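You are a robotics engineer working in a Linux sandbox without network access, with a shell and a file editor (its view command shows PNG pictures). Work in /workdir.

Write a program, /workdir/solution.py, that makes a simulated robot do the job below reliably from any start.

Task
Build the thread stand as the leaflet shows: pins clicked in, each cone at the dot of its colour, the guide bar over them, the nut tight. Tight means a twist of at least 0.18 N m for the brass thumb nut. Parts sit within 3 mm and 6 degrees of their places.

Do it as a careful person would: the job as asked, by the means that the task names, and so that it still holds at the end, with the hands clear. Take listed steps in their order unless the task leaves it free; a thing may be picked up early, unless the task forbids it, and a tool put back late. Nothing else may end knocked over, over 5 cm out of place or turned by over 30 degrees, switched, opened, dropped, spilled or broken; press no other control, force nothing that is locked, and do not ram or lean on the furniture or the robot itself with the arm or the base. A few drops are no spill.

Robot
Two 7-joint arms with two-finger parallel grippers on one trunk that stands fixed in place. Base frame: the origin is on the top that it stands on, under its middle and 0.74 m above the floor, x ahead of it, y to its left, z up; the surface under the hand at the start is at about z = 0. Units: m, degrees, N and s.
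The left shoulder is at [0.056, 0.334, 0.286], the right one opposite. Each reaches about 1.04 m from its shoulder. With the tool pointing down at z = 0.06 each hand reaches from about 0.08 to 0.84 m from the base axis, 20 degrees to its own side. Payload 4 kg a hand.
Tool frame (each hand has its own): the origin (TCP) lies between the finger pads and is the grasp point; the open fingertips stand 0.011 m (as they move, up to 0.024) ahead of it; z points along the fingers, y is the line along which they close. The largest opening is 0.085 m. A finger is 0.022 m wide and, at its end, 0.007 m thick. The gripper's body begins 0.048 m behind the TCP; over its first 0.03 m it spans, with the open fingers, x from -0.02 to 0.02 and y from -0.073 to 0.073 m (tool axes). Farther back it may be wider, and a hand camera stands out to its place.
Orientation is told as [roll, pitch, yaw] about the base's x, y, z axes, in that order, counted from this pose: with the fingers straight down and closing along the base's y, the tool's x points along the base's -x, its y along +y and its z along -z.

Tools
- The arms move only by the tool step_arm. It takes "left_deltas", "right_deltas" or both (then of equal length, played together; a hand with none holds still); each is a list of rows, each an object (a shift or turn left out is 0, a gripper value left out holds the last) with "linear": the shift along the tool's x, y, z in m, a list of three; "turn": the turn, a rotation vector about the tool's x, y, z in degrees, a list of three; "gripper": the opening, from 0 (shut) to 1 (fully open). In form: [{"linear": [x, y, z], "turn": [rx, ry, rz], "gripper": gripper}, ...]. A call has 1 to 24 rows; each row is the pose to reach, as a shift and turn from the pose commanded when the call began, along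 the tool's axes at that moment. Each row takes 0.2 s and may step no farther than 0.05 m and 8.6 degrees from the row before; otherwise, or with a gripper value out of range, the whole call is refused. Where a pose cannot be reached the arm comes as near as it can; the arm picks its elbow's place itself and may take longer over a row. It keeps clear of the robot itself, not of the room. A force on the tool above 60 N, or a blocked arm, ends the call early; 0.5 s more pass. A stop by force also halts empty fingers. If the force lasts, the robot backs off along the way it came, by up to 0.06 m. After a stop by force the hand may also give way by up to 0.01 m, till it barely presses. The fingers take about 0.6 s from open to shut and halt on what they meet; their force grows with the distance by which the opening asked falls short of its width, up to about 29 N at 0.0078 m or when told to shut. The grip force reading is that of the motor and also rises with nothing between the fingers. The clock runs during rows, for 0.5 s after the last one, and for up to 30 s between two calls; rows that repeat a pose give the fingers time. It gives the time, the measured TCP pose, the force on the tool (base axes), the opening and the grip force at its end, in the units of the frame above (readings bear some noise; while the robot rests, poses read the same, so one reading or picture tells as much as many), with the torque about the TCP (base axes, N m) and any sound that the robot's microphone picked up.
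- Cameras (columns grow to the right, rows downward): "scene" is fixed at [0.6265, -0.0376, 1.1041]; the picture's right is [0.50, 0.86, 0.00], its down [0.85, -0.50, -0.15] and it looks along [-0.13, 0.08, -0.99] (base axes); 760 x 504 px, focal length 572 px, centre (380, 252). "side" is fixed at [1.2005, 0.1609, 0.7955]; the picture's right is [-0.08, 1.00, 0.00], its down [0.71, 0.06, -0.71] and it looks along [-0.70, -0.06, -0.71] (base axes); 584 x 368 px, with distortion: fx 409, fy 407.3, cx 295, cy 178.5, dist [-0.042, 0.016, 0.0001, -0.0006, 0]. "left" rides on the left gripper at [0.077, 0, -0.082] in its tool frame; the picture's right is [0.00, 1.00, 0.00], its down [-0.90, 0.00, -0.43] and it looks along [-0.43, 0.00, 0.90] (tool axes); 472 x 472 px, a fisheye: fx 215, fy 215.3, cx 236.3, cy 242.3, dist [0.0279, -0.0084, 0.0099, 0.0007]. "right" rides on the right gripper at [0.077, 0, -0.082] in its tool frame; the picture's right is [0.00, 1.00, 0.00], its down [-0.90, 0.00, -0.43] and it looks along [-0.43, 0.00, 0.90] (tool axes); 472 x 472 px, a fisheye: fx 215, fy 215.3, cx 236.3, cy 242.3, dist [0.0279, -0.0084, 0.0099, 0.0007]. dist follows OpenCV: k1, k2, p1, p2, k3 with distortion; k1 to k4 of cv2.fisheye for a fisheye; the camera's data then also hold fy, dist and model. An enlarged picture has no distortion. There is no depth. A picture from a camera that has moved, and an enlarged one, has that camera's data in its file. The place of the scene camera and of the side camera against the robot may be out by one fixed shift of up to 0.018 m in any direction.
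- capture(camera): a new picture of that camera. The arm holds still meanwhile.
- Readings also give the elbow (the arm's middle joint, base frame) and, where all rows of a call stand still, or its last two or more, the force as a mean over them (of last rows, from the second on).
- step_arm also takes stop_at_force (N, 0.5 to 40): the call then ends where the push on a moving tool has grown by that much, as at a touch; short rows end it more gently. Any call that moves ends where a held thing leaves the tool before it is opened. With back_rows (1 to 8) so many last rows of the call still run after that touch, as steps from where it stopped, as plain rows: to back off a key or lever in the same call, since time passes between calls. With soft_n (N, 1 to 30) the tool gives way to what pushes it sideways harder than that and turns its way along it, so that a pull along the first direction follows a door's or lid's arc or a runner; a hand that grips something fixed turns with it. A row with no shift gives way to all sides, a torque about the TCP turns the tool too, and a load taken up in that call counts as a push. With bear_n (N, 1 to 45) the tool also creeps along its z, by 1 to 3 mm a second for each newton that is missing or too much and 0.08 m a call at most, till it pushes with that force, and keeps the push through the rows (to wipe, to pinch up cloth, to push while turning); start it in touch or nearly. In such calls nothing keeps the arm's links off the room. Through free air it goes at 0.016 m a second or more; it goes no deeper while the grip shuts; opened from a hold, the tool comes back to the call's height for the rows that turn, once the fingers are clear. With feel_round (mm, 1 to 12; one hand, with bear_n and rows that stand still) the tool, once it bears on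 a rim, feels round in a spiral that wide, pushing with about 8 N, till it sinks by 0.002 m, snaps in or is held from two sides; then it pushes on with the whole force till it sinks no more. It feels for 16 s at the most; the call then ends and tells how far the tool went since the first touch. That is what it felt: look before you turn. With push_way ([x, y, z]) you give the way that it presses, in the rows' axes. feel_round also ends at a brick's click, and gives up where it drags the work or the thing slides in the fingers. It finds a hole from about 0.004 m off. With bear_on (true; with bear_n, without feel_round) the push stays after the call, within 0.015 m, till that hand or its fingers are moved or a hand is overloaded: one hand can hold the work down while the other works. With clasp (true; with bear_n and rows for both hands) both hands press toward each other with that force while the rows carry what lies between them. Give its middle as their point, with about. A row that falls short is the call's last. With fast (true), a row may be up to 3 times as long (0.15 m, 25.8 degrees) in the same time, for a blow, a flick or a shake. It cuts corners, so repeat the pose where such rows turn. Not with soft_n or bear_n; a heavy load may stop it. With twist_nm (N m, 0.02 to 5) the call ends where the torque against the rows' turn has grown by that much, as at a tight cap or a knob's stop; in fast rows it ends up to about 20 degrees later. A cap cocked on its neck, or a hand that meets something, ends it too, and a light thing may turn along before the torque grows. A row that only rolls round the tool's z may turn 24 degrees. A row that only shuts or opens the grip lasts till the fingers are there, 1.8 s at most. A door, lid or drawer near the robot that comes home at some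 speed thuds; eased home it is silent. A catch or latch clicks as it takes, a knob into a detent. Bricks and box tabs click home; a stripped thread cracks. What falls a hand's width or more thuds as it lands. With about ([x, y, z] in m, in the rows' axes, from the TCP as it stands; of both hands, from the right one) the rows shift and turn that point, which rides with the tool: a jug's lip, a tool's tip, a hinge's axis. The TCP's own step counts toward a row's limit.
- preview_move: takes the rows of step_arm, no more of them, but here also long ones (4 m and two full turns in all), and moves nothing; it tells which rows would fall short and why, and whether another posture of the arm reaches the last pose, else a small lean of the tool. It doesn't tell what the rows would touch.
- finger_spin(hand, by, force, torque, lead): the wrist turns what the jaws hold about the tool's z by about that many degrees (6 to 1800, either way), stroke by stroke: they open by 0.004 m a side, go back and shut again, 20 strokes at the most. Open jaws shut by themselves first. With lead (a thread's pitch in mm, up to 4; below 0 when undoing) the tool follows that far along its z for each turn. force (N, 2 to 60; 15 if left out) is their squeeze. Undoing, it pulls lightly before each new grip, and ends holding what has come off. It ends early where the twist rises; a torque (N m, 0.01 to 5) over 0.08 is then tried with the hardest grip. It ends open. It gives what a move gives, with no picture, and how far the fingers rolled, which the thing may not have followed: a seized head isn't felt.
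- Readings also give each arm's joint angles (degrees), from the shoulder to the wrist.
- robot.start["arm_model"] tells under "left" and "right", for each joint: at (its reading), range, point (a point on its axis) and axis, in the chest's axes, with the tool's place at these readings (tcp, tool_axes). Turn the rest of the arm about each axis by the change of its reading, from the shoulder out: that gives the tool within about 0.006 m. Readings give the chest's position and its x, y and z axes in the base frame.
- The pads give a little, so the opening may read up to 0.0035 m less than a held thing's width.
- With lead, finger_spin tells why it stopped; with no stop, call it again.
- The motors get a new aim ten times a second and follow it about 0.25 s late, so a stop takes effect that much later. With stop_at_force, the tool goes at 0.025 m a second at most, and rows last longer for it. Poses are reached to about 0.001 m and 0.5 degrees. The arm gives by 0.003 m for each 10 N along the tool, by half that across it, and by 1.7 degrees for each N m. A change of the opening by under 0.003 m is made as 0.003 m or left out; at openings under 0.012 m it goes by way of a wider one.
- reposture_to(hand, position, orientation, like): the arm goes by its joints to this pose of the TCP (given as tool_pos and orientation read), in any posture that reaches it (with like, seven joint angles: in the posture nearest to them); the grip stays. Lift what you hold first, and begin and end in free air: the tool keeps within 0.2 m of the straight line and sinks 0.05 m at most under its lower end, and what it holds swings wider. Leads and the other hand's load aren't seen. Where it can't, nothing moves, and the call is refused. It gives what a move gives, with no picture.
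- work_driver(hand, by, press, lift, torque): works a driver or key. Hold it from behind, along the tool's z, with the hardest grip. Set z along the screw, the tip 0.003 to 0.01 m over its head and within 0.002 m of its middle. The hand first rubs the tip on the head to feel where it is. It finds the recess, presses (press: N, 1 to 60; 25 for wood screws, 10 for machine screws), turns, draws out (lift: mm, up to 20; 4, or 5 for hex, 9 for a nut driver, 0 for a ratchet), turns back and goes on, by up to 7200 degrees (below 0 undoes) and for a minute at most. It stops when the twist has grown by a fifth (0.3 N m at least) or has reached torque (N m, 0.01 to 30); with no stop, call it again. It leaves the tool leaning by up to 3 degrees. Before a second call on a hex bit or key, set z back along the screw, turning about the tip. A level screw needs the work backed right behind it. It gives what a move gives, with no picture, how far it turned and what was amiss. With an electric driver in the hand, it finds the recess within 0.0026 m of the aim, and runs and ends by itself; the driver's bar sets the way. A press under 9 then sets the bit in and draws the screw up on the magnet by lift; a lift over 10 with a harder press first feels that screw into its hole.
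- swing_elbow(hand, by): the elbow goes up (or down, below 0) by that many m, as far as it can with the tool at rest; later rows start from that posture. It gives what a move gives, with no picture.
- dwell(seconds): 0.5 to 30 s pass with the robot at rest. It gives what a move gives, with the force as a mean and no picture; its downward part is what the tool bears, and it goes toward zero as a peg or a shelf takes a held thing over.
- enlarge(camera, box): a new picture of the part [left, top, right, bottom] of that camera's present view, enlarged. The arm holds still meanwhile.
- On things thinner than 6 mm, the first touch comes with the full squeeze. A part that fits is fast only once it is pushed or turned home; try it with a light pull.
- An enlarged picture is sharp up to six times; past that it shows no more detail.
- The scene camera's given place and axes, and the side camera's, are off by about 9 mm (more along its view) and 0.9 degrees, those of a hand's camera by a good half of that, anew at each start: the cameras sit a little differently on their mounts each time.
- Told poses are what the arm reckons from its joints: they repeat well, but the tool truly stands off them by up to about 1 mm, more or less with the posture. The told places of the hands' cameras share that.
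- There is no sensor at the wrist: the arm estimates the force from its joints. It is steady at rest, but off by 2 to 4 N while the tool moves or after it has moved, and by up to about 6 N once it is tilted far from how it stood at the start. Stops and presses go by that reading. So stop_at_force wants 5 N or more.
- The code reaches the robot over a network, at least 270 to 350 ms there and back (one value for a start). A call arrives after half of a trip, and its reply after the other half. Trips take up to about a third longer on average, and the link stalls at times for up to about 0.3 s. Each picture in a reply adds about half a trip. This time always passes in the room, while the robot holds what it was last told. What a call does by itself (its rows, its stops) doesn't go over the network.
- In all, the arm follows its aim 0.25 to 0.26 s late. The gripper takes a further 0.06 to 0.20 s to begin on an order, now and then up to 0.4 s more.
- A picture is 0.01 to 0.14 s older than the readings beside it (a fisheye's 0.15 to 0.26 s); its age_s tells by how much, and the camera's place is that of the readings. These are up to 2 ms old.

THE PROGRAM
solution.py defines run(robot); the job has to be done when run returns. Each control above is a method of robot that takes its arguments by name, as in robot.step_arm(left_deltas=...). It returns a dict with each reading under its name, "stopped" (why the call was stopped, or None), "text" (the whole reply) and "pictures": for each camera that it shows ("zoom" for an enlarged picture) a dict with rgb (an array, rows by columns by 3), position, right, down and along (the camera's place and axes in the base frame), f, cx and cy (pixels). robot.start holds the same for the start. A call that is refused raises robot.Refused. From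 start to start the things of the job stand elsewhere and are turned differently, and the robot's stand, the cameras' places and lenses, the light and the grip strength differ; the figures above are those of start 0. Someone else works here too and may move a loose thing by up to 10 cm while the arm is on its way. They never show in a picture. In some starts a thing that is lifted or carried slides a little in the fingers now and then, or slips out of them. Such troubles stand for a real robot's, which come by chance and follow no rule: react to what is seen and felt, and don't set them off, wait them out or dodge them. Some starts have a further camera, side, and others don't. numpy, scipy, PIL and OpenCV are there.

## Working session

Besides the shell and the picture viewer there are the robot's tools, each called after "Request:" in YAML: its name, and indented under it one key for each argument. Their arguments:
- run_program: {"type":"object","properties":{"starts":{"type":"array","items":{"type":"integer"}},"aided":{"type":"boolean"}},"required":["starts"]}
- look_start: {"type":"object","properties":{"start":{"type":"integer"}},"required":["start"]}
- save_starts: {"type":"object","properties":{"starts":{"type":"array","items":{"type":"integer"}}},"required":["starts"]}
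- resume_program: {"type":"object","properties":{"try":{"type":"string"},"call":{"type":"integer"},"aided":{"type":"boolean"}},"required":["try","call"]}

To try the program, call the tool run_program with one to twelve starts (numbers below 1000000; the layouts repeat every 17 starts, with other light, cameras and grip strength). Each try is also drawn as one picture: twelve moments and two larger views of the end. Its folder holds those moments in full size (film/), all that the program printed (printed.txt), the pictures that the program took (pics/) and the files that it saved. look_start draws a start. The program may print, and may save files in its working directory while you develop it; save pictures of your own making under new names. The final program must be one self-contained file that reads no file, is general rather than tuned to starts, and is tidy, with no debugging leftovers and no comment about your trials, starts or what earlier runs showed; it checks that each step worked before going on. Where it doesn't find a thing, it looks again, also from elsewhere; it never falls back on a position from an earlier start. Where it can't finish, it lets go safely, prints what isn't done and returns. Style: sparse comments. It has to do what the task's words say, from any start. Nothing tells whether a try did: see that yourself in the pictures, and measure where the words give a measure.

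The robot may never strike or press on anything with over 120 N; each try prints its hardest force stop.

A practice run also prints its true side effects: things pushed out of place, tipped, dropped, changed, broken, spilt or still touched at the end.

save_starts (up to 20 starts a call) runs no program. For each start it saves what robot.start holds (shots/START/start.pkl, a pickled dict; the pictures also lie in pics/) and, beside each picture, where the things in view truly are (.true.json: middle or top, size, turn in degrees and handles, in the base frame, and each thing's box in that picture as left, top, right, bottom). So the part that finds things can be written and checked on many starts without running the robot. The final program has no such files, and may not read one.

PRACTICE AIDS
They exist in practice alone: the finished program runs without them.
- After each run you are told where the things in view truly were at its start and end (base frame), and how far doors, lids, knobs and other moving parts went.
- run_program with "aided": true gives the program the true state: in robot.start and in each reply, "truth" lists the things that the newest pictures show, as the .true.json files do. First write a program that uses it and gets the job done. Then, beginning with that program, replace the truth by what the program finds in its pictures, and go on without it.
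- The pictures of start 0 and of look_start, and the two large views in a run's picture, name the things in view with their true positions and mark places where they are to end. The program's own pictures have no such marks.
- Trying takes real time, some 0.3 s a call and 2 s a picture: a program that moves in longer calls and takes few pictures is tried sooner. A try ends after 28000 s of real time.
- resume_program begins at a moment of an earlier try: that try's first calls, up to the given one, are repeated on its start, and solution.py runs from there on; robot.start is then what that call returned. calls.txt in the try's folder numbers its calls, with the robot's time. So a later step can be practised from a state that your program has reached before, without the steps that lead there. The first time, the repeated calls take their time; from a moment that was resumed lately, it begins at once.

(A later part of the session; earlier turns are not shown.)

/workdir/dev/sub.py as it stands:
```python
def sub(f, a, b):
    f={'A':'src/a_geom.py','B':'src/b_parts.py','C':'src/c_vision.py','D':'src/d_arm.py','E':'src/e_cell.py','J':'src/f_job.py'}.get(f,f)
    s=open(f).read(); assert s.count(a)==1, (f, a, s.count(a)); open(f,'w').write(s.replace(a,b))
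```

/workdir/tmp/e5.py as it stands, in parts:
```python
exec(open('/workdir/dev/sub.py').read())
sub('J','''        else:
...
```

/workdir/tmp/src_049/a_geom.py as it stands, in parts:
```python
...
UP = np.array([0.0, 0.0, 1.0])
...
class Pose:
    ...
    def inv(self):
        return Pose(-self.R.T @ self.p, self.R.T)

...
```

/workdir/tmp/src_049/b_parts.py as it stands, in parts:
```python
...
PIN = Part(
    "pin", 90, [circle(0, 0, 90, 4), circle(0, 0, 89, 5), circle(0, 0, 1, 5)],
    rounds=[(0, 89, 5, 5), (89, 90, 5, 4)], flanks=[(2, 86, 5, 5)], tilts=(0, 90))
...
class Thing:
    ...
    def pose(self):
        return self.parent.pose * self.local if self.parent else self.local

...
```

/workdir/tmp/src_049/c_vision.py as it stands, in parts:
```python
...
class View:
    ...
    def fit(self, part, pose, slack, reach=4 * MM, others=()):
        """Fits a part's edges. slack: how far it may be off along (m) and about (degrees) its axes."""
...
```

```bash
cd /workdir && diff -u tmp/src_049 src
```

```text
diff -u tmp/src_049/e_cell.py src/e_cell.py
--- tmp/src_049/e_cell.py	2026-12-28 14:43:37.060995953 +0000
+++ src/e_cell.py	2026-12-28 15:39:06.716050150 +0000
@@ -136,7 +136,8 @@
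         return levels
 
     def settle(self, view, part, pose):
-        """The pose, along the line of sight, in which a part rests on what is under it."""
+        """The pose, along the line of sight, in which a part rests on what is under it.
+        One that hangs in the balance over an edge keeps its tilt."""
         if pose.upended:
             return self.settle(view, part, pose * OVER) * OVER
         mark = part.middle if pose.lying else part.middle * [1, 1, 0] + UP * part.top
@@ -148,7 +149,9 @@
                          for tilt in part.tilts[-1] + np.arange(-30, 31, 2)]
                 points = np.array([p(part.keel) for p in poses])
                 rises = (self.level(part, points) - points[..., 2]).max(1)
-                rest = min((p.raised(rise) for p, rise in zip(poses, rises)), key=lambda p: p(mark)[2])
+                poses = [p.raised(rise) for p, rise in zip(poses, rises)]
+                rests = [min(poses, key=lambda p: p(mark + UP * share * part.top)[2]) for share in (0, -0.09, 0.09)]
+                rest = min(rests, key=lambda p: abs(p.tilt - pose.tilt))
             else:
                 level = self.level(part, place)
                 if part is BAR and (view.tool is None or abs(pose.p[2] - REST_TOP) < abs(pose.p[2] - level)):
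@@ -157,6 +160,14 @@
             place = seen + sight * (rest(mark) - seen)[2]
         return rest.moved(place - rest(mark))
 
+    def fit_rod(self, view, part, pose, others):
+        """Fits a lying rod, level or tipped over an edge."""
+        tipped = [pose * Pose(part.middle, rot((0, 1, 0), turn)) * Pose(-part.middle) for turn in (0, -25, 25)]
+        rests = {round(rest.tilt): rest for rest in (self.settle(view, part, p) for p in tipped)}
+        shifts = [scatter(rest, [0, MM, 8 * MM, 0, 0, 0], [0.5 * MM] * 6) for rest in rests.values()]
+        fits = [view.best_of(part, poses, [0, MM, 2 * MM, 1, 0, 0], others, 3) for poses in shifts]
+        return max(fits, key=lambda fit: fit.support).pose
+
     def match(self, view, part, guess, radius, swing, others, rough=False, most=4):
         """Parts of a kind that rest about as guessed, the best first; rough allows for a camera that is out."""
         depth = (0.01 if part.radius > 0.05 else 3 * MM) if rough else MM
@@ -172,8 +183,7 @@
                     fit = max(fit, view.fit(part, pose * OVER, slack, 2 * reach, others), key=lambda f: f.support)
             elif part in CAPS:
                 ridge = pose(line((-8, 0, 0), (-8, 0, part.top / MM))[:, :3])
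-                shifts = scatter(pose, [0, MM, 5 * MM, 0, 0, 0], [0.5 * MM] * 6)
-                pose = view.best_of(part, shifts, [0, MM, 2 * MM, 1, 0, 0], others, 3).pose
+                pose = self.fit_rod(view, part, fit.pose, others)
                 fit = Fit(pose, fit.support, view.free(ridge, Thing(part, pose), others).mean() ** 3)
             else:
                 ways = [self.settle(view, part, pose.spun(turn, pose(part.middle))) for turn in (0, 180)[:1 + rough]]
diff -u tmp/src_049/f_job.py src/f_job.py
--- tmp/src_049/f_job.py	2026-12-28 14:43:37.061026168 +0000
+++ src/f_job.py	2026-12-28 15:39:06.715022284 +0000
@@ -47,7 +47,8 @@
 PLAY = {PIN: 3, MAST: 1.4}  # degrees by which it can lean in its seat
 HOVER = 0.08
 STEM = np.array([(0, 12, 10), (0, -72, 10)]) * MM
-PECKS = np.array([(0, 0), (0, 0), (0, 0), (1, 0), (-1, 0), (0, 1), (0, -1), (1.8, 0), (-1.8, 0)]) * MM
+PECKS = [np.zeros(2)] * 3 + [sign * np.array(peck) * MM for peck in
+                             ((1, 0), (0, 1), (1.8, 0), (3.2, 0), (0, 2), (4.6, 0)) for sign in (1, -1)]
 TIGHT = 0.18
 
 
@@ -272,13 +273,14 @@
         slack = [MM, MM, MM, 1.5, 1.5, 1 if thing.part.period else 0]
         fit = view.fit(thing.part, view.tool * thing.local, slack, 2 * MM)
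         pads = Pose([0, 0, 0.015], rot((0, 1, 0), math.degrees(math.atan2(-thing.local.R[0, 2], -thing.local.R[2, 2]))))
-        before, after = view.tool * pads, pads.inv() * thing.local
-        for swing, coarse in ((21, 1), (66, 2)):
-            shifts = [np.array([x, 0, z]) * MM for x in range(-6, 7, coarse) for z in range(-12, 43, coarse)]
-            turns = [rot((0, 1, 0), angle) for angle in np.arange(-swing, swing + 1, 1.5 * coarse)]
-            poses = [before * Pose(shift, turn) * after for turn in turns for shift in shifts]
-            slid = view.best_of(thing.part, [before * after] + poses, slack)
-            fit = slid if slid.seen > 0.2 and slid.support > fit.support + 0.08 else fit
+        lower, after = view.tool * pads * Pose([0, 0, 0.015]), pads.inv() * thing.local
+        for aside, sway, swing, step, turn in ((0, 0, 21, MM, 1.5), (0, 0, 66, 2 * MM, 3), (3 * MM, 18, 21, 3 * MM, 3)):
+            moves = scatter(lower, [6 * MM, aside, 27 * MM, sway, swing, 0], [step] * 3 + [turn] * 3)
+            slid = view.best_of(thing.part, [fit.pose] + [move * after for move in moves], slack)
+            # Edges in the room can pass for a pin's ends, so any move but a slide downward needs strong proof.
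+            x, y, z = fit.pose.inv()(slid.pose.p)
+            doubt = min(0.3, 30 * math.hypot(x, y, max(z, 0))) * (thing.part is PIN and fit.support > 0.5)
+            fit = slid if slid.seen > 0.2 and slid.support > fit.support + 0.08 + doubt else fit
             if fit.good(0.65, 0.2):
                 break
         if not fit.good(0.5, 0.2):
@@ -301,15 +303,14 @@
             with suppress(Trouble):
                 if self.gauge() < 0.02:
                     break
-        goal = place * thing.local.inv()
-        arm.reach(goal.raised(0.03))
-        self.set_free(goal.raised(-2 * MM))
+        self.set_free(place.raised(-2 * MM) * thing.local.inv())
 
     def set_free(self, goal):
         """Lowers the held part until it touches, and lets go."""
         arm, thing = self.arm, self.arm.held
-        if arm.creep(goal.raised(8 * MM), 4 * MM, 8):
-            arm.creep(goal, MM, 6)
+        for rise, step, force in ((0.03, 5 * MM, 8), (8 * MM, 4 * MM, 8), (0, MM, 6)):
+            if not arm.creep(goal.raised(rise), step, force):
+                break
         thing.put(thing.pose)
         arm.held = None
         arm.grip(WAYS[thing.part].opening)
@@ -403,10 +404,7 @@
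                 break
             arm.slide(arm.commanded.raised(4 * MM))
         else:
-            arm.creep(goal.raised(MM), 2 * MM, 9)
-            arm.bear(8, 3, feel_round=4)
-            if depth() < 2.3 * MM:
-                raise Trouble(f"the {thing} did not go in")
+            raise Trouble(f"the {thing} did not go in")
         if thing.part is NUT:
             return
         short = 5.5 * MM if thing.part is PIN else 2 * MM
@@ -618,7 +616,7 @@
             arm.shunned = []
         if step.colour:
             self.choose_cone(step)
-        for attempt in range(8):
+        for attempt in range(12):
             try:
                 if attempt:
                     self.recover(step)
```

```bash
cd /workdir && cat src/f_job.py
```

```text
class Way:
    """How a part is handled, in mm: where the TCP holds it, its width there, how deep it enters, and where
    along it the pads take it when it lies on its side. Holds come in groups that differ by a spin only."""

    def __init__(self, part, grip, width, entry, sides=(), spins=(range(0, 360, 20),)):
        self.part, self.grip, self.width, self.entry = part, np.array(grip) * MM, width * MM, entry * MM
        self.opening = self.width + 22 * MM
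        self.standing = [(1.2 * abs(lean), [self.top_hold(spin, lean) for spin in group])
                         for lean in (0, -12, 12, -25, 25, -35, 35) for group in spins]
        self.lying = [(8 * rank + abs(lean - 65), [self.side_hold(z * MM, spin, sign * lean)])
                      for rank, z in enumerate(sides) for lean in range(45, 140, 10)
                      for spin, sign in ((180, 1), (0, -1))]
        self.lying += [(cost, [OVER * hold]) for cost, (hold,) in self.lying if part is NUT]
        self.handy = self.side_hold(sides[0] * MM, 180, 55) if sides else None

    def corners(self, hold):
        return hold([[x, 0, fingertip(self.width)] for x in (-11 * MM, 11 * MM)])

    def top_hold(self, spin, lean):
        """The pads stay above the part's foot."""
        hold = tool_pose(self.grip, spin, lean)
        return hold * Pose([0, 0, min(0, self.corners(hold)[:, 2].min() - 1.7 * MM) / math.cos(math.radians(lean))])

    def side_hold(self, z, spin, lean):
        """The pads reach a little beyond the part's axis."""
        hold = tool_pose([0, 0, 0], spin, lean)
        hold = hold.moved([0.35 * self.width, 0, z] - max(self.corners(hold), key=lambda corner: corner[0]))
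        return hold.raised(max(0, 1.7 * MM - self.corners(hold)[:, 2].min()))

    def holds(self, lying):
        """Groups of holds, each with its cost, in which only the pads touch the part."""
        balls = hand_balls(self.width + 10 * MM)
        room = balls[:, 3] + 4 * MM * (balls[:, 2] < -0.04)
        return [(cost, group) for cost, group in (self.lying if lying else self.standing)
                if (self.part.distance(group[0](balls[:, :3])) > room).all()]


WAYS = {way.part: way for way in (
    Way(PIN, (0, 0, 68), 10, 14, (65, 48)),
    Way(HOLDER, (0, 0, 38), 36, 76, (36, 24)),
    Way(CONE, (0, 0, 80), 46, 70.5, (74, 55, 36)),
    Way(MAST, (0, 0, 208), 14, 28, (125, 165, 85), (range(0, 360, 90),)),
    Way(BAR, (0, -8, 22), 24, 20, (), ((90,), (270,))),
    Way(NUT, (0, 0, 26), 27.6, 10, (12,)))}
PLAY = {PIN: 3, MAST: 1.4}  # degrees by which it can lean in its seat
HOVER = 0.08
STEM = np.array([(0, 12, 10), (0, -72, 10)]) * MM
PECKS = [np.zeros(2)] * 3 + [sign * np.array(peck) * MM for peck in
                             ((1, 0), (0, 1), (1.8, 0), (3.2, 0), (0, 2), (4.6, 0)) for sign in (1, -1)]
TIGHT = 0.18


class Step:
    """A part and its seat on a host; the offset is in the host's frame."""

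    def __init__(self, base, thing, host, offset, colour=None):
        self.thing, self.host, self.offset, self.base, self.colour = thing, host, np.array(offset), base, colour
        self.way = WAYS[thing.part]
        self.origin = Thing(thing.part, thing.local, thing.parent)
        self.rejected, self.fumbles = [], 0

    @property
    def seat(self):
        return upright(self.host.pose(self.offset), self.base.pose.yaw)

    @property
    def mouth(self):
        return upright(self.host.pose(self.offset + UP * self.way.entry), self.base.pose.yaw)

    @property
    def nests(self):
        """Where the part may have dropped into place: its seat, or the hole that it came from."""
        seat = Thing(self.thing.part, self.base.pose.inv() * self.seat, self.base)
        return [seat, self.origin] if self.origin.parent else [seat]

    @property
    def seated(self):
        return self.thing.parent is self.base

    def squared(self, pose):
        """The yaw nearest to a pose's in which the part fits its seat."""
        period = self.thing.part.period
        return pose.yaw - wrap(pose.yaw - self.seat.yaw, period) if period else pose.yaw

    def __str__(self):
        return f"{self.colour} cone" if self.colour else self.thing.part.name


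class Job:
    def __init__(self, robot):
        self.cell = Cell(robot)
        self.arm = self.cell.arms[0]
        self.steps, self.done = [], []

    @property
    def clicked(self):
        return "snap" in self.cell.heard

    def favour(self, arm):
        return 25 * arm.calibrated + 10 * (arm is self.arm)

    def seatings(self, arm, step, hold):
        """The tool's poses with the part in its seat, and their merits."""
        poses = [step.seat * upright([0, 0, 0], spin) * hold for spin in range(0, 360, step.thing.part.period or 20)]
        merits = arm.merits(poses, step.way.opening, step.way.entry + 0.045, [step.thing])
        return poses, merits - 999 * (step.thing.part is NUT and hold.tilt < 172)

    def landings(self, arm, step, hold, tilt=0):
        """The tool's poses with the part on a free spot of the table, and their merits.
        A part is laid down only so that it can be taken again and stood up."""
        places, room = self.cell.free_places(step.thing, tilt)
        merits = np.where(room > 0.015, 400 * np.minimum(room, 0.06), -999)
        for grasp in [hold] + [step.way.handy] * bool(tilt):
            merits += arm.merits([place * grasp for place in places], step.way.opening, HOVER, [step.thing])
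        return [place * hold for place in places], merits

    def takings(self, step):
        """The ways to take a part, each with its merit; a lying pin or an upended nut is the same when spun."""
        thing = step.thing
        spin = 30 if thing.pose.upended else 180 if thing.part is PIN and thing.pose.lying else 360
        poses = [thing.pose.spun(turn, thing.middle) for turn in range(0, 360, spin)]
        for arm, pose, (cost, holds) in itertools.product(self.cell.arms, poses, step.way.holds(thing.pose.lying)):
            merits = arm.merits([pose * hold for hold in holds], step.way.opening, HOVER, [thing])
            if merits.max() > 0:
                yield merits.max() - cost + self.favour(arm), arm, pose, holds[merits.argmax()]

    def plan(self, step):
        """The arm and its pose on the part that suit both the taking and the setting, if there are any."""
        thing = step.thing
        for radius in (0, 0.04, 0.09):
            self.cell.clearing = thing.middle[:2], radius
            options = list(self.takings(step))
            for setting in (self.seatings, *(partial(self.landings, tilt=tilt) for tilt in thing.part.tilts)):
                merits = [take + setting(arm, step, hold)[1].max() for take, arm, _, hold in options]
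                if max(merits, default=0) > 0:
                    _, arm, pose, hold = options[np.argmax(merits)]
                    thing.put(pose, thing.parent)
                    return arm, hold
        return None, None

    def shoves(self, thing, way):
        """Strokes of the shut fingers that push a part this way to where it has more room, each with its merit."""
        points, lengths = thing.points, np.arange(0, 0.165, 0.01)
        room = self.cell.room(thing, points + way * lengths[:, None, None]).min(1)
        unhindered = np.minimum.accumulate(room) > min(room[0], 0) - 2 * MM
        gains = unhindered * (np.minimum(room, 0.025) - room[0] - 0.03 * lengths)
        if gains.max() <= 0:
            return
        worth = 1000 * gains.max() + 40 * abs(way @ thing.pose.R[:, 2])
        tail = thing.middle + way * ((points - thing.middle) @ way).min()
        tail[2] = points[:, 2].min() + 3.5 * MM + fingertip(0)
        sides = [*itertools.product((0, 180), range(-9, 10, 3)), *itertools.product((90, 270), range(-12, 13, 3))]
        for arm, (spin, aside), lead in itertools.product(self.cell.arms, sides, (0.02, 0.04)):
            start = tool_pose(tail - way * lead + np.cross(UP, way) * aside * MM, heading(way) + spin)
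            stroke = [start.moved(way * along) for along in np.linspace(0, lengths[gains.argmax()] + lead - 0.01, 7)]
            merit = min(*arm.merits([start], 0, HOVER), *arm.merits(stroke, 0, HOVER, [thing]))
            if merit > 0:
                yield merit + worth + self.favour(arm) - abs(aside) / 10, arm, start, stroke[-1]

    def shove(self, thing):
        """Pushes a part that is hemmed in, along its length where that will do."""
        ways = [rot(UP, heading(thing.pose.R[:, 2]) + turn)[:, 0] for turn in range(0, 360, 15)]
        options = [stroke for way in ways if thing.parent is None for stroke in self.shoves(thing, way)]
        if not options:
            thing.put(thing.pose, lost=True)
            raise Trouble(f"the {thing} is out of reach")
        _, arm, start, end = max(options, key=lambda option: option[0])
        self.ready(arm)
        arm.travel(start.raised(HOVER), 0)
        if arm.creep(start, 4 * MM, 7):
            arm.creep(end, 3 * MM)
            arm.slide(arm.commanded.toward(start, 0.1))
        thing.put(thing.pose.moved((arm.pose.p - start.p) * [1, 1, 0]), lost=True)
        self.withdraw()

    def ready(self, arm):
        self.cell.make_way(arm)
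        self.arm = arm
        arm.unwind()
        if not arm.calibrated:
            self.cell.calibrate(arm)

    def choose_cone(self, step):
        loose = [cone for cone in self.cell.all(CONE) if cone.parent is None and cone not in step.rejected]
        if not loose:
            step.rejected = []
            raise Trouble(f"no {step} is to be seen")
        step.thing = max(loose, key=lambda cone: (cone.colour == step.colour, cone is step.thing))

    def sight(self, thing):
        """Finds the thing from above it; False if it had to be sought elsewhere."""
        arm, cell, block = self.arm, self.cell, thing.parent
        found = cell.refind(arm, block or thing, 0.78 if block else 0)
        if block:
            poses = leanings(thing.part, upright(thing.pose.p, block.pose.yaw))
            view = arm.look(thing.points, 0.08 * thing.part.top + 0.005)
            fit = view.best_of(thing.part, poses, [2 * MM, 2 * MM, 0.5 * MM, 1, 1, 1], cell.others(thing), 3)
            if fit.good(0.6, 0.2):
                thing.put(fit.pose, block)
                return True
            if found:
                thing.put(thing.pose, lost=True)
                raise Trouble(f"the {thing} is not in the block")
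        if not found:
            arm.shunned.append(arm.pose)
            cell.seek(block or thing)
        return found

    def hover(self, step):
        """Takes the open hand over the part and finds it there; gives the hold."""
        for _ in range(7):
            if step.colour:
                self.choose_cone(step)
            thing = step.thing
            if thing.lost:
                self.cell.seek(thing)
            arm, hold = self.plan(step)
            if not arm:
                self.shove(thing)
                continue
            self.ready(arm)
            expected = thing.pose
            arm.travel((expected * hold).raised(HOVER), step.way.opening)
            if self.sight(thing):
                if thing.colour != step.colour:
                    step.rejected.append(thing)
                elif apart(thing.part, expected, thing.pose) < 0.015:
                    return hold
        raise Trouble(f"the {step} could not be made out")

    def fetch(self, step):
        hold = self.hover(step)
        arm, thing, way = self.arm, step.thing, step.way
        lying, grasp = thing.pose.lying, thing.pose * hold
        arm.reach(grasp.moved((UP if lying else thing.pose.R[:, 2]) * (HOVER - 0.015)))
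        if not arm.creep(grasp, 5 * MM):
            raise Trouble(f"the hand met something on its way down to the {thing}")
        if not lying:
            slack = [MM, MM, 0.4 * MM, 0.5, 0.5, 1]
            fit = arm.look(thing.points).fit(thing.part, thing.pose, slack, 2 * MM, self.cell.others(thing))
            if not fit.good(0.3, 0.1):
                raise Trouble(f"the {thing} is not between the fingers")
            if fit.good(0.5, 0.1):
                thing.put(fit.pose, thing.parent)
        arm.grip(0)
        if abs(arm.opening + MM - way.width) > max(5 * MM, lying * way.width / 4):
            raise Trouble(f"the fingers did not close on the {thing}")
        thing.put(thing.pose, arm)
        thing.local.p[1] -= thing.local(way.grip * [1, 1, 0.5])[1]
        if lying:
            thing.local = hold.inv()
        arm.held, arm.width = thing, arm.opening
        self.lift()
        if lying:
            self.gauge()

    def lift(self):
        """Draws the held part straight up until it is clear."""
        arm = self.arm
        poses = [arm.commanded.raised(rise) for rise in np.arange(0.03, 0.125, 0.01)]
        clear = [pose for pose in poses if min(t.distance((pose * arm.held.local)(arm.held.part.balls[:, :3])).min()
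                                               for t in self.cell.others(arm.held)) > 0.008]
        if not arm.slide((clear or poses)[0], 0.01):
            raise Trouble(f"the {arm.held} was not lifted")

    def gauge(self):
        """Measures how the part sits in the hand; gives how far it has slid or swung."""
        arm, thing = self.arm, self.arm.held
        points = thing.pose(STEM) if thing.part is BAR else thing.points
        view = arm.look(np.vstack([points, points - thing.pose.R[:, 2] * min(0.03, thing.part.top / 2)]), 0.015)
        slack = [MM, MM, MM, 1.5, 1.5, 1 if thing.part.period else 0]
        fit = view.fit(thing.part, view.tool * thing.local, slack, 2 * MM)
        pads = Pose([0, 0, 0.015], rot((0, 1, 0), math.degrees(math.atan2(-thing.local.R[0, 2], -thing.local.R[2, 2]))))
        lower, after = view.tool * pads * Pose([0, 0, 0.015]), pads.inv() * thing.local
        for aside, sway, swing, step, turn in ((0, 0, 21, MM, 1.5), (0, 0, 66, 2 * MM, 3), (3 * MM, 18, 21, 3 * MM, 3)):
            moves = scatter(lower, [6 * MM, aside, 27 * MM, sway, swing, 0], [step] * 3 + [turn] * 3)
            slid = view.best_of(thing.part, [fit.pose] + [move * after for move in moves], slack)
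            # Edges in the room can pass for a pin's ends, so any move but a slide downward needs strong proof.
            x, y, z = fit.pose.inv()(slid.pose.p)
            doubt = min(0.3, 30 * math.hypot(x, y, max(z, 0))) * (thing.part is PIN and fit.support > 0.5)
            fit = slid if slid.seen > 0.2 and slid.support > fit.support + 0.08 + doubt else fit
            if fit.good(0.65, 0.2):
                break
        if not fit.good(0.5, 0.2):
            raise Trouble(f"the {thing} can't be made out in the hand")
        was, thing.local = thing.local, view.tool.inv() * fit.pose
        return apart(thing.part, was, thing.local)

    def put_down(self, step):
        """Stands the held part on a free spot of the table, or else lays it there."""
        arm, thing = self.arm, self.arm.held
        for _ in range(3):
            for tilt in thing.part.tilts:
< truncated lines 296-362 >
...f fit.good(0.55, 0.15):
                host.put(fit.pose, base)

    def bring(self, step):
        """Carries the part to beside its seat and measures both."""
        for _ in range(5):
            expected = step.mouth.p
            self.arm.travel(self.vantage(step))
            slid = self.gauge()
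            if not self.survey_base():
                self.cell.seek(self.cell.base)
            elif np.linalg.norm(step.mouth.p - expected) < 0.01 and slid < 0.015:
                return self.survey_host(step)
        raise Trouble("the base could not be made out")

    def line_up(self, step):
        """Takes the part to just over its seat; gives the tool's pose with the part at the mouth."""
        arm, thing = self.arm, step.thing
        goal = upright(step.mouth.p, step.squared(thing.pose)) * thing.local.inv()
        if arm.pose.gap(goal)[0] > 0.02:
            arm.reach(goal.raised(max(0.018, arm.pose.p[2] - goal.p[2] - 0.01)))
        if not arm.creep(goal.raised(8 * MM), 5 * MM):
            raise Trouble(f"the {thing} met something over its seat")
        return goal

    def enter(self, step):
        """Lowers the part until it is in its seat, trying round about where it meets the rim."""
        arm, thing = self.arm, step.thing

        def depth():
            return step.mouth.p[2] - thing.pose.p[2]

        goal = self.line_up(step)
        for count, peck in enumerate(PECKS):
            if count == 2:
                arm.reach(arm.commanded.raised(0.01))
                self.gauge()
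                goal = self.line_up(step)
            pose = goal.moved(rot(UP, split(goal)[0]) @ [*peck, 0])
            if arm.creep(pose.raised(3 * MM), 3 * MM, 9):
                arm.creep(pose.raised(-4.5 * MM), 1.3 * MM, 9)
            if depth() > 2.3 * MM:
                break
            arm.slide(arm.commanded.raised(4 * MM))
        else:
            raise Trouble(f"the {thing} did not go in")
        if thing.part is NUT:
            return
        short = 5.5 * MM if thing.part is PIN else 2 * MM
        for attempt in range(3):
            arm.creep(arm.commanded.moved(step.seat.p - step.mouth.p + UP * (depth() - 1.5 * MM)), 4 * MM)
            if depth() < step.way.entry - short and (attempt or thing.part is BAR) and not self.clicked:
                arm.bear(10, 3, feel_round=3)
            if depth() > step.way.entry - short or self.clicked:
                return
        raise Trouble(f"the {thing} jammed")

    def seat_part(self, step):
        """Takes the part to its seat, starts it there and lets go."""
        for regrasps in (2, 1, 0):
            if not self.arm.held:
                self.fetch(step)
            if not regrasps or self.seatings(self.arm, step, step.thing.local.inv())[1].max() > 0:
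                break
            self.put_down(step)
        arm, thing = self.arm, step.thing
        self.cell.heard = ""
        self.bring(step)
        self.enter(step)
        if not self.clicked:
            fit = self.fit_base()
            if fit.seen > 0.2 and fit.support < 0.3:
                raise Trouble("the base has moved")
        for sway in (0, MM):
            if thing.part is PIN and not self.clicked:
                arm.bear(18, sway=sway)
        place = step.seat.p
        if thing.part is PIN:
            arm.slide(arm.commanded.moved((place - thing.pose(step.way.grip)) * [1, 1, 0]))
        if thing.part is NUT:
            arm.act("finger_spin", by=900, lead=1.0, torque=0.25)
            place[2] = thing.pose.p[2]
        thing.put(upright(place, step.squared(thing.pose)), self.cell.base)
        arm.held = None
        arm.grip(step.way.opening)
        self.withdraw()

    def withdraw(self):
        arm = self.arm
        rises = [rise for rise in (HOVER, 0.06, 0.045) if arm.margin(arm.pose.raised(rise)) > 2]
        arm.reach(arm.pose.raised((rises or [0.03])[0]))

    def click(self, step):
        """Presses a pin on its top with the shut fingers until it clicks."""
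        arm, top = self.arm, step.thing.pose([0, 0, PIN.top])
        poses = [tool_pose(top, spin, lean) * Pose([0, 0, -fingertip(0)])
                 for lean in (0, -12, 12, -25, 25) for spin in range(0, 360, 20)]
        costs = [2 * abs(split(pose)[1]) + pose.gap(arm.pose)[1] / 20 for pose in poses]
        pose = poses[np.argmax(arm.merits(poses, 0, 0.03, [step.thing]) - costs)]
        arm.travel(pose.raised(0.025), 0)
        arm.creep(pose.raised(-9 * MM), 2 * MM, 8)
        if abs(arm.pose.p[2] - pose.p[2]) > 7 * MM:
            raise Trouble("the pin is not in its hole")
        for force, sway in ((28, 0), (28, 2 * MM), (38, 2 * MM), (45, 3 * MM)):
            if not self.clicked:
                arm.bear(force, sway=sway)
        arm.reach(pose.raised(0.03))
        arm.grip(step.way.opening)
        arm.reach(pose.raised(0.05))
        self.inspect(step)
        if not self.clicked:
            raise Trouble("the pin does not click in")

    def over_nut(self, step, height):
        """The tool's pose for the nut at a height over its seat, with room for the wrist to turn."""
        bearing = self.arm.bearing(step.seat.p)
        yaw = bearing + np.clip((split(self.arm.pose)[0] - bearing) % 360, 60, 320)
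        return tool_pose(step.seat.p + step.way.grip + UP * height, yaw)

    def twist(self, step):
        """Turns the snug nut a little farther; gives the twist that it held."""
        arm = self.arm
        arm.grip(step.way.opening)
        arm.reach(self.over_nut(step, 0))
        arm.grip(0)
        if abs(arm.opening - step.way.width) > 0.005:
            raise Trouble("the nut is not on the stud")
        arm.play([arm.commanded * upright([0, 0, 0], turn) for turn in (1, 2, 3, 4, 5, 6, 6)])
        loaded = arm.reading("ft_torque")[2]
        arm.grip(step.way.opening)
        return loaded - arm.reading("ft_torque")[2]

    def run_down(self, step):
        """Spins the nut until the twist rises."""
        arm = self.arm
        for _ in range(5):
            if arm.act("finger_spin", by=900, lead=1.0, torque=0.25)["stopped"]:
                return
            height = max(arm.pose.p[2] - step.way.grip[2] - step.seat.p[2], 1.5 * MM)
            arm.reach(tool_pose(step.seat.raised(height)(step.way.grip), split(arm.pose)[0]))
        raise Trouble("the nut does not run down")

    def tighten(self, step):
        """The twist reads roughly, so it has to be far over the mark once, or over it several times."""
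        arm, twists = self.arm, []
        pose = self.over_nut(step, max(step.thing.pose.p[2] - step.seat.p[2], 1.5 * MM))
        arm.travel(pose.raised(0.04), step.way.opening)
        if not arm.creep(pose, 5 * MM):
            raise Trouble("the hand met something on its way down to the nut")
        for _ in range(25):
            if not twists or twists[-1] < 0.4 * TIGHT:
                self.run_down(step)
            twists.append(self.twist(step))
            if twists[-1] >= 1.5 * TIGHT or sum(twist > 1.1 * TIGHT for twist in twists) >= 5:
                break
        else:
            raise Trouble("the nut does not get tight")
        step.thing.put(step.seat, self.cell.base)
        self.withdraw()
        self.inspect(step)
        if step.thing.pose.p[2] - step.seat.p[2] > 3 * MM:
            raise Trouble("the nut is stuck above the bar")

    def nudge(self, way, place, direction, beyond):
        """Pushes the nut with one pad until it stands so far beyond a place, and eases off."""
        arm = self.arm
        poses = [tool_pose(place + way.grip, heading(direction) + turn) for turn in (90, 270)]
        pose = max(poses, key=lambda pose: min(arm.margin(pose), 25) - pose.gap(arm.pose)[1] / 30)
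        arm.travel(pose.raised(0.04), way.opening)
        arm.reach(pose, 0.01)
        room = (arm.opening - way.width) / 2
        arm.slide(pose.moved(direction * (room + beyond)), MM)
        arm.slide(pose.moved(direction * (room - 2 * MM)), 0.3 * MM)
        arm.reach(pose)

    def straighten(self, bar, nut):
        """The bar's weight tips the mast in its socket; rocking it back moves its foot so that it stands upright."""
        for allowed in np.linspace(1.75, 3, 6) * MM:
            self.survey_base()
            self.inspect(bar)
            true = self.cell.base.pose * Pose(SOCKET + UP * (SHOULDER - WAYS[MAST].entry))
            aside, back, _ = true.inv()(bar.thing.pose(BAR.middle / 2)) - BAR.middle / 2
            if math.hypot(aside, back) < allowed:
                return
            if allowed >= 3 * MM:
                raise Trouble("the mast still leans")
            with suppress(Trouble):
                if abs(aside) > max(1.8 * MM, abs(back)):
                    place = bar.thing.pose([0, 0, BAR.top])[:2] - true.R[:2, 0] * aside
                    self.nudge(nut.way, np.r_[place, nut.seat.p[2]], -np.sign(aside) * true.R[:, 0], 0)
                else:
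                    self.nudge(nut.way, true([0, 0, BAR.top]), true.R[:, 1], 3.7 * MM)
            self.withdraw()

    def seen_in_seat(self, step):
        thing = step.thing
        view = self.arm.look(thing.points, 0.02)
        if thing.part is BAR:
            poses = scatter(thing.pose, [3 * MM, 3 * MM, 0, 3, 0, 6], [MM, MM, MM, 1.5, 1, 0.75])
            slack = [MM, MM, MM, 2, 2, 1]
        elif thing.part is NUT:
            poses, slack = shiftings(thing.pose, 3, 6), [MM, MM, MM, 1, 1, 0]
        elif thing.part in PLAY:
            poses, slack = leanings(thing.part, step.seat, PLAY[thing.part]), [0.2 * MM, 0.2 * MM, 0, 0.5, 0.5, 0.5]
        else:
            poses, slack = shiftings(thing.pose, 0, 6), [0.3 * MM, 0.3 * MM, 2 * MM, 0.5, 0.5, 0.5]
        fit = view.best_of(thing.part, poses, slack, self.cell.others(thing), 3)
        if not fit.good(0.55, 0.2) or abs(fit.pose.p[2] - step.seat.p[2]) > (12 if thing.part is NUT else 6) * MM:
            return False
        if thing.part not in (HOLDER, CONE):
            thing.put(fit.pose, self.cell.base)
        return True

    def inspect(self, step):
        """Checks by pictures, from several sides if need be, that the part is in its seat."""
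        arm, cell, thing = self.arm, self.cell, step.thing
        for attempt in range(3):
            if attempt and cell.overlook(thing.pose([0, 0, thing.part.top]), 0.24, [arm]) and not self.survey_base():
                cell.seek(cell.base)
            elif self.seen_in_seat(step):
                return
        thing.put(thing.pose, lost=True)
        raise Trouble(f"the {thing} is not in its seat")

    def fit_part(self, step):
        thing = step.thing
        if thing.lost:
            self.cell.seek(thing, step.nests)
        if thing.part is PIN and step.seated and not self.clicked:
            thing.put(thing.pose)
        if not step.seated:
            self.seat_part(step)
        self.inspect(step)
        if thing.part is PIN and not self.clicked:
            self.click(step)
        if thing.part is NUT:
            self.tighten(step)

    def recover(self, step):
        """Gets the hand clear; a part that will not go in is put down to be taken afresh."""
        arm = self.arm
        arm.shunned.append(arm.pose)
        if not arm.held:
            arm.grip(max(arm.opening, step.way.opening))
        if arm.pose.p[2] < 0.4:
            self.withdraw()
        if arm.held:
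            step.fumbles += 1
            if step.fumbles % 2 == 0:
                self.put_down(step)

    def mount(self, step):
        self.cell.mirages, self.cell.heard = [], ""
        for arm in self.cell.arms:
            arm.shunned = []
        if step.colour:
            self.choose_cone(step)
        for attempt in range(12):
            try:
                if attempt:
                    self.recover(step)
                return self.fit_part(step)
            except Trouble as trouble:
                print(f"Trouble with the {step}: {trouble}.")
        raise Trouble(f"the {step} could not be fitted")

    def find_kit(self):
        """The cameras agree only after calibration, which needs the places of the base and the tall mast."""
        cell = self.cell
        for views in (cell.scene_views(), cell.hand_views(), cell.hand_views(SWEEP[::-1])):
            cell.things = []
            cell.survey(views)
            if cell.all(BASE) and cell.all(BLOCK):
                break
        else:
            raise Trouble("the base or the pin block can't be found")
        for arm in cell.arms * 2:
            with suppress(Trouble):
                self.ready(arm)
                break
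        if cell.lacking:
            cell.survey(itertools.chain(cell.hand_views(), cell.scene_views(), cell.hand_views(SWEEP[::-1])))
        missing = [part.name for part in cell.lacking if len(cell.all(part)) < len(HOLES)]
        if missing:
            raise Trouble("not found: " + ", ".join(missing))
        cell.rest = cell.all(BAR)[0].middle

    def prepare(self):
        """Finds the kit, reads the dots and lists the steps in the leaflet's order."""
        cell = self.cell
        cell.lift_hands()
        self.find_kit()
        readings = [dots for dots in cell.dot_votes if len(set(dots) - {"black"}) == len(DOTS)]
        if not readings:
            raise Trouble("the dots on the base can't be read")
        base, pins, mast = cell.base, cell.all(PIN), cell.all(MAST)[0]
        dots = max(readings, key=readings.count)
        step = partial(Step, base)
        self.steps = [
            *(step(pin, base, hole - UP * WAYS[PIN].entry) for pin, hole in zip(pins, HOLES)),
            *(step(holder, pin, UP * WAYS[PIN].entry) for holder, pin in zip(cell.all(HOLDER), pins)),
            *(step(cone, base, hole + UP * 5.5 * MM, dot) for cone, dot, hole in zip(cell.all(CONE), dots, HOLES)),
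            step(mast, base, SOCKET - UP * WAYS[MAST].entry),
            step(cell.all(BAR)[0], mast, UP * SHOULDER),
            step(cell.all(NUT)[0], mast, UP * (SHOULDER + BAR.top))]

    def build(self):
        if not self.steps:
            self.prepare()
        while self.steps:
            self.mount(self.steps[0])
            self.done.append(self.steps.pop(0))
        self.straighten(*self.done[-2:])

    def leave(self):
        """Puts down what is held and takes the hands clear."""
        arm = self.arm
        with suppress(Trouble):
            if arm.held:
                self.put_down(self.steps[0])
        with suppress(Trouble):
            if arm.held:
                self.set_free(arm.pose.raised(-arm.held.points[:, 2].min()))
            arm.grip(max(arm.opening, 0.05))
        for arm in self.cell.arms:
            with suppress(Trouble):
                arm.park()


def run(robot):
    job = Job(robot)
    try:
        job.build()
    except Exception as trouble:
        print(f"Not finished: {trouble}.")
        print("Not done:", ", ".join(map(str, job.steps)) or ("setting the mast upright" if job.done else "all steps"))
    job.leave()
```

```bash
cd /workdir && cat tmp/g6.py; echo ------; cat tmp/g1.py; echo -----; cat dev/st.py
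```

```text
exec(open('/workdir/tmp/g1.py').read())
import sys; cv2.setNumThreads(1)
data = pickle.load(open('/workdir/tmp/pins.pkl', 'rb'))
def dview(d):
    p = load(d['pic']); tool = picture_pose(p) * mount.inv()
    balls = hand_balls(0.009); balls = balls[balls[:, 2] > -0.08]; balls[:, :3] = tool(balls[:, :3])
    v = View(p, d['corr'], balls); v.tool = tool
    return v
FOOT = Part("pin", 90, [circle(0, 0, 1, 5)], rounds=[(0, 89, 5, 5)])
TOP = Part("pin", 90, [circle(0, 0, 90, 4), circle(0, 0, 89, 5)], rounds=[(0, 89, 5, 5), (89, 90, 5, 4)])
SIDES = Part("pin", 90, [circle(0, 0, 45, 5)[:1]], rounds=[(0, 89, 5, 5)], flanks=[(2, 86, 5, 5)])
def parts(v, pose): return np.array([v.fit(p, pose, [0.3 * MM] * 3 + [0] * 3, MM).support for p in (FOOT, TOP, SIDES)])
class A: pass
arm = A(); job.arm = arm
if __name__ == '__main__' and len(sys.argv) > 1:
  for i, d in list(enumerate(data))[int(sys.argv[1])::2]:
    v = dview(d); hold = Pose(*d['hold']); thing = Thing(PIN, hold.inv(), arm); arm.held = thing; arm.pose = v.tool; arm.look = lambda *a: v
    f0 = v.fit(PIN, thing.pose, [MM, MM, MM, 1.5, 1.5, 0], 2 * MM); p0 = parts(v, f0.pose)
    try: s = Job.gauge(job); s = apart(PIN, thing.pose, f0.pose) / MM
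    except Trouble: s = -1
    line_ = f"{i} {d['run']} {d['call']} lean {split(hold)[1]:.0f} {'' if d['fresh'] else 'again'} plain {f0.support:.2f} {p0}"
    if abs(s) > 0.9: line_ += f" MOVED {s:.1f} {v.fit(PIN, thing.pose, [0]*6, MM).support:.2f} {parts(v, thing.pose)} {desc(thing.local)[:60]}"
    print(line_, flush=True)
------
exec(open('/workdir/dev/st.py').read())
k = [int(l.split()[0]) for l in open('/workdir/runs/046_start82/log.txt') if '== mount yellow' in l][0]
job = state('046_start82', k); mount = job.cell.arms[0].mount
os.chdir('/workdir/tmp/wd'); DEPTH[0] = 1
def calib(run, nums, mid, yaw):
    base = upright([*mid, 0], yaw) * Pose([0, -0.0193, 0]); sights = []
    for n in nums:
        v = View(load(f'/workdir/runs/{run}/pics/{n:03d}_zoom.png'))
        f = v.best_of(BASE, scatter(base, [12*MM, 12*MM, 8*MM, 0, 0, 1], [1.5*MM, 1.5*MM, 4*MM, 1, 1, 1]), [0.01]*3 + [2]*3)
        f = v.fit(BASE, f.pose, [0.01]*3 + [2]*3, 1.5*MM)
        if f.support > 0.65: sights.append((v, v.project(f.pose(BASE_MARKS))))
    def misses(x):
        marks = upright(x[6:9], math.degrees(x[9]))(BASE_MARKS); slips = x[10:].reshape(-1, 6)
        rows = [(lens(view.picture, view.told.nudged(x[:6] + slip).inv()(marks)) - pixels).ravel() / 0.1 for (view, pixels), slip in zip(sights, slips)]
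        return np.concatenate([*rows, (slips / ([0.2 * MM] * 3 + [0.0005] * 3)).ravel(), x[:6] / 0.01, [x[8] / MM]])
    x = least_squares(misses, np.r_[np.zeros(6), base.p, math.radians(base.yaw), np.zeros(6 * len(sights))], x_scale=1e-3).x
    print(len(sights), 'corr', x[:3] / MM, np.degrees(x[3:6]), 'base', x[6:9] / MM, math.degrees(x[9]))
    return x[:6], upright(x[6:9], math.degrees(x[9]))
def hview(run, n, corr, opening):
    p = load(f'/workdir/runs/{run}/pics/{n:03d}_zoom.png'); tool = picture_pose(p) * mount.inv()
    balls = hand_balls(opening); balls = balls[balls[:, 2] > -0.08]; balls[:, :3] = tool(balls[:, :3])
    v = View(p, corr, balls); v.tool = tool
    return v
def desc(local):
    ax = local.R[:, 2]; s = -(local.p @ ax)
    return f"foot {(local.p / MM).round(1)} swing {math.degrees(math.atan2(-ax[0], -ax[2])):.1f} side {math.degrees(math.asin(ax[1])):.1f} tcp at z {s / MM:.1f} off {((local.p + ax * s) / MM).round(1)}"
-----
# offline: exec this, then job = state('026_start6', 42)
import os, sys, pickle
_cwd = os.getcwd(); os.makedirs('/workdir/tmp/wd', exist_ok=True); os.chdir('/workdir/tmp/wd')
import glob
for _f in sorted(glob.glob('/workdir/src/[a-z]_*.py')) + ['/workdir/dev/debug.py']: exec(open(_f).read())
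os.chdir(_cwd)
class _R:
    class Refused(Exception): pass
def state(run, call): return load_state(f'/workdir/runs/{run}/state{call:04d}.pkl', _R())
def plot(cell, extra=(), name='/workdir/tmp/plot.png'):
    im = np.full((900, 1000, 3), 255, np.uint8); P = lambda p: (int((0.6 - p[1]) * 900), int((0.95 - p[0]) * 900))
    g = np.array([[x, y, 0] for x in np.arange(0, 0.95, 0.005) for y in np.arange(-0.5, 0.6, 0.005)])
    for p in g[cell.beyond(g) < 0]: cv2.circle(im, P(p), 2, (225, 235, 225), -1)
    for t in cell.things:
        for p in t.points: cv2.circle(im, P(p), 1, (0, 0, 255) if t.pose.lying else (0, 0, 0), -1)
    for p in extra: cv2.circle(im, P(p), 2, (255, 0, 0), -1)
    cv2.imwrite(name, im)
import re
def load(f):
    d=json.load(open(f[:-4]+'.json')); d['rgb']=cv2.imread(f)[...,::-1].copy(); return d
_d=open('/workdir/dev/data.py').read(); exec(_d[_d.index('def run_views'):])
def states(run): return sorted(int(f[-8:-4]) for f in glob.glob(f'/workdir/runs/{run}/state*.pkl'))
def spied(part_name):
    pass
```

```bash
cd /workdir && sed -n 292,365p src/f_job.py; grep -n "def apart" -A12 src/*.py; grep -n "def scatter" -A10 src/*.py; nproc
```

```text
        """Stands the held part on a free spot of the table, or else lays it there."""
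        arm, thing = self.arm, self.arm.held
        for _ in range(3):
            for tilt in thing.part.tilts:
                poses, merits = self.landings(arm, step, thing.local.inv(), tilt)
                if merits.max() > 0:
                    break
            else:
                raise Trouble(f"there is no room to put the {thing} down")
            place = poses[merits.argmax()] * thing.local
            arm.travel(poses[merits.argmax()].raised(0.045))
            with suppress(Trouble):
                if self.gauge() < 0.02:
                    break
        self.set_free(place.raised(-2 * MM) * thing.local.inv())

    def set_free(self, goal):
        """Lowers the held part until it touches, and lets go."""
        arm, thing = self.arm, self.arm.held
        for rise, step, force in ((0.03, 5 * MM, 8), (8 * MM, 4 * MM, 8), (0, MM, 6)):
            if not arm.creep(goal.raised(rise), step, force):
                break
        thing.put(thing.pose)
        arm.held = None
        arm.grip(WAYS[thing.part].opening)
        self.withdraw()

    def vantage(self, step):
        """A pose beside the seat from which the camera sees it."""
        arm, thing, cell = self.arm, step.thing, self.cell
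        goals, merits = self.seatings(arm, step, thing.local.inv())
        marks = np.vstack([cell.base.pose(BASE.edges[::5, :3]), step.mouth(circle(0, 0, 1, 6)[::3, :3])])
        weights = np.r_[BASE.edges[::5, 7] / BASE.edges[::5, 7].sum(), np.full(10, 0.1)]
        fixed = [other for other in cell.others(thing) if other is not cell.base]
        options = []
        for i in np.argsort(-merits)[:8]:
            back, side = rot(UP, split(goals[i])[0])[:, :2].T
            size = min(thing.part.radius, 0.03) + 0.008
            for shift in (back * size, side * (size + 0.01), -side * (size + 0.01), -back * 0.08):
                pose = goals[i].moved(step.mouth.p - step.seat.p + shift).raised(0.04)
                if merits[i] > 0 and arm.margin(pose) > 3 and arm.clearance([pose])[0] > 0.008:
                    blocking = fixed + [Thing(thing.part, pose * thing.local)]
                    seen = arm.preview(pose).free(marks, cell.base, blocking) @ weights
                    options.append((merits[i] + 25 * seen - 100 * np.linalg.norm(shift), pose))
        if not options:
            raise Trouble(f"the seat of the {thing} is out of reach")
        return max(options, key=lambda option: option[0])[1]

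    def fit_base(self):
        cell, base = self.cell, self.cell.base
        view = self.arm.look(base.pose(BASE_MARKS), 0.03)
        return view.fit(BASE, base.pose, [3 * MM, 3 * MM, 0.7 * MM, 0, 0, 1], 3 * MM, cell.others(base))

    def survey_base(self):
        """Measures the base from where the hand is; False if it is missing from its place."""
        fit = self.fit_base()
        if fit.seen > 0.2 and fit.support < 0.7 and self.cell.refind(self.arm, self.cell.base):
            fit = self.fit_base()
        if fit.good(0.6, 0.1):
            self.cell.base.put(fit.pose)
        return fit.seen < 0.2 or fit.support >= 0.6

    def survey_host(self, step):
        """Measures how the pin or mast that takes the part leans."""
        arm, cell, base, host = self.arm, self.cell, self.cell.base, step.host
        if host is not base:
            part = STUD if step.thing.part is NUT else host.part
            view = arm.look(step.mouth([[0, 0, 0], [0, 0, -0.02]]), 0.015)
            poses = leanings(host.part, host.pose, PLAY[host.part])
            fit = view.best_of(part, poses, [0.1 * MM, 0.1 * MM, 0, 0.5, 0.5, 0], cell.others(host), 3)
            if fit.good(0.55, 0.15):
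                host.put(fit.pose, base)

    def bring(self, step):
src/c_vision.py:21:def apart(part, a, b):
src/c_vision.py-22-    """How far a part moves at most from one pose to the other."""
src/c_vision.py-23-    return np.linalg.norm(a(part.balls[:, :3]) - b(part.balls[:, :3]), axis=1).max()
src/c_vision.py-24-
src/c_vision.py-25-
src/c_vision.py-26-def edge_field(rgb):
src/c_vision.py-27-    """The direction of the sharp edges, as vectors at twice their angle."""
src/c_vision.py-28-    gx, gy = (cv2.Sobel(rgb, cv2.CV_32F, *order) / 8 for order in ((1, 0), (0, 1)))
src/c_vision.py-29-    power = (gx * gx + gy * gy).sum(-1)
src/c_vision.py-30-    ridge = np.maximum(np.sqrt(power) - cv2.GaussianBlur(np.sqrt(power), (0, 0), 2), 0)
src/c_vision.py-31-    weight = ridge / (ridge + 0.8) / (power + 1)
src/c_vision.py-32-    return np.dstack([(gx * gx - gy * gy).sum(-1), 2 * (gx * gy).sum(-1)]) * weight[..., None]
src/c_vision.py-33-
src/a_geom.py:105:def scatter(pose, spans, steps):
src/a_geom.py-106-    """Poses within the spans along (m) and about (degrees) a pose's axes, itself first."""
src/a_geom.py-107-    counts = [round(span / step) for span, step in zip(spans, steps)]
src/a_geom.py-108-    ranges = [sorted(np.arange(-count, count + 1) * step, key=abs) for count, step in zip(counts, steps)]
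src/a_geom.py-109-    turns = Rotation.from_rotvec(list(itertools.product(*ranges[3:])), degrees=True).as_matrix()
src/a_geom.py-110-    shifts = pose(list(itertools.product(*ranges[:3])))
src/a_geom.py-111-    return [Pose(p, R) for R in pose.R @ turns for p in shifts]
src/a_geom.py-112-
src/a_geom.py-113-
src/a_geom.py-114-def upright(p, yaw=0.0):
src/a_geom.py-115-    return Pose(p, rot(UP, yaw))
2
```

```bash
cd /workdir && python3 - <<'E'
exec(open('dev/sub.py').read())
sub('J', '''            x, y, z = fit.pose.inv()(slid.pose.p)
            doubt = min(0.3, 30 * math.hypot(x, y, max(z, 0))) * (thing.part is PIN and fit.support > 0.5)
''', '''            shifts = fit.pose.inv()(slid.pose(ends)) - ends
            odd = np.linalg.norm(np.maximum(shifts, [-1, -1, 0]), axis=1).max()
            doubt = min(0.3, 30 * odd) * (thing.part is PIN and fit.support > 0.5)
''')
sub('J', '''        for aside, sway, swing, step, turn in''', '''        ends = np.outer([0, thing.part.top], UP)
        for aside, sway, swing, step, turn in''')
E
(timeout 560 python3 tmp/g6.py 0 > tmp/o1.txt 2>&1 &) ; timeout 560 python3 tmp/g6.py 1 > tmp/o2.txt 2>&1; sleep 5; wc -l tmp/o1.txt tmp/o2.txt; grep -h MOVED tmp/o1.txt tmp/o2.txt | sort -n
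```

```text
   91 tmp/o1.txt
   90 tmp/o2.txt
  181 total
36 032_start39 62 lean 0  plain 0.43 [1.   0.16 0.68] MOVED 1.9 0.72 [1.   0.55 0.84] foot [-1.1 -0.3 68.4] swing 0.6 side -0.3 tcp at z 68.4 off 
40 032_start40 94 lean 0  plain 0.37 [0.4  0.24 0.77] MOVED 23.3 0.86 [1.   0.82 0.88] foot [-0.4  0.3 91.4] swing -0.2 side 0.1 tcp at z 91.4 off 
41 032_start40 97 lean 0 again plain 0.33 [0.33 0.23 0.41] MOVED 23.6 0.87 [1.   0.79 0.85] foot [-0.4  0.3 91.5] swing -0.2 side 0.0 tcp at z 91.5 off 
83 036_start54 62 lean 0  plain 0.74 [0.29 0.82 0.94] MOVED 1.0 0.89 [1.   0.84 0.94] foot [-1.6  0.2 68.5] swing -0.5 side 0.1 tcp at z 68.5 off 
88 036_start56 38 lean 0  plain 0.38 [0.36 0.26 0.74] MOVED 26.0 0.88 [1.   0.78 0.96] foot [ 0.3  0.2 93.8] swing 0.3 side -0.1 tcp at z 93.8 off 
89 036_start56 41 lean 0 again plain 0.46 [0.36 0.3  0.76] MOVED 25.7 0.92 [1.   0.89 0.92] foot [ 0.4  0.1 93.7] swing 0.3 side -0.1 tcp at z 93.7 off 
103 038_start60 87 lean 0  plain 0.50 [1.   0.23 0.65] MOVED 4.7 0.77 [1.   0.74 0.58] foot [ 2.  -0.6 64.6] swing 0.1 side -0.3 tcp at z 64.6 off 
112 038_start63 90 lean 0  plain 0.40 [0.87 0.19 0.65] MOVED 1.5 0.76 [0.87 0.78 0.59] foot [ 0.3  0.2 69.2] swing -0.1 side 0.0 tcp at z 69.2 off 
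122 038_start67 37 lean 0  plain 0.43 [1.   0.11 0.81] MOVED 4.8 0.91 [1.   0.95 0.72] foot [ 2.1  0.3 63.6] swing 0.5 side 0.1 tcp at z 63.6 off [
123 038_start67 67 lean 0  plain 0.42 [1.   0.13 0.75] MOVED 5.2 0.80 [1.   0.77 0.78] foot [ 2.3  0.3 63.6] swing 0.1 side 0.1 tcp at z 63.6 off [
124 038_start67 92 lean 0  plain 0.40 [1.   0.11 0.76] MOVED 4.0 0.86 [1.   0.88 0.67] foot [ 1.2  0.3 64.1] swing 0.1 side 0.1 tcp at z 64.1 off [
149 039_start76 63 lean 0  plain 0.37 [0.29 0.24 0.65] MOVED 23.4 0.86 [1.   0.83 0.83] foot [-0.5 -0.2 91.2] swing 0.3 side -0.1 tcp at z 91.2 off 
155 039_start77 90 lean 0  plain 0.62 [0.14 0.84 0.38] MOVED 2.0 0.85 [1.   0.87 0.65] foot [-2.1 -0.1 68.2] swing -1.1 side 0.0 tcp at z 68.3 off 
156 039_start78 37 lean 0  plain 0.56 [0.07 0.79 0.42] MOVED 2.7 0.87 [1.   0.81 0.81] foot [-2.5  0.1 69.2] swing -0.3 side -0.1 tcp at z 69.2 off
157 039_start78 61 lean 0  plain 0.58 [0.07 0.81 0.42] MOVED 2.5 0.81 [1.   0.86 0.5 ] foot [-2.2 -0.  69.5] swing -0.2 side 0.0 tcp at z 69.5 off 
172 046_start88 41 lean 0  plain 0.61 [0.07 0.77 0.67] MOVED 1.9 0.80 [0.93 0.8  0.63] foot [-1.8  0.2 69. ] swing -0.1 side 0.0 tcp at z 69.0 off 
177 049_start102 137 lean -25  plain 0.42 [0.21 0.33 0.67] MOVED 11.5 0.62 [0.64 0.69 0.57] foot [31.  -0.3 51. ] swing 32.4 side -0.1 tcp at z 59.6 off
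```

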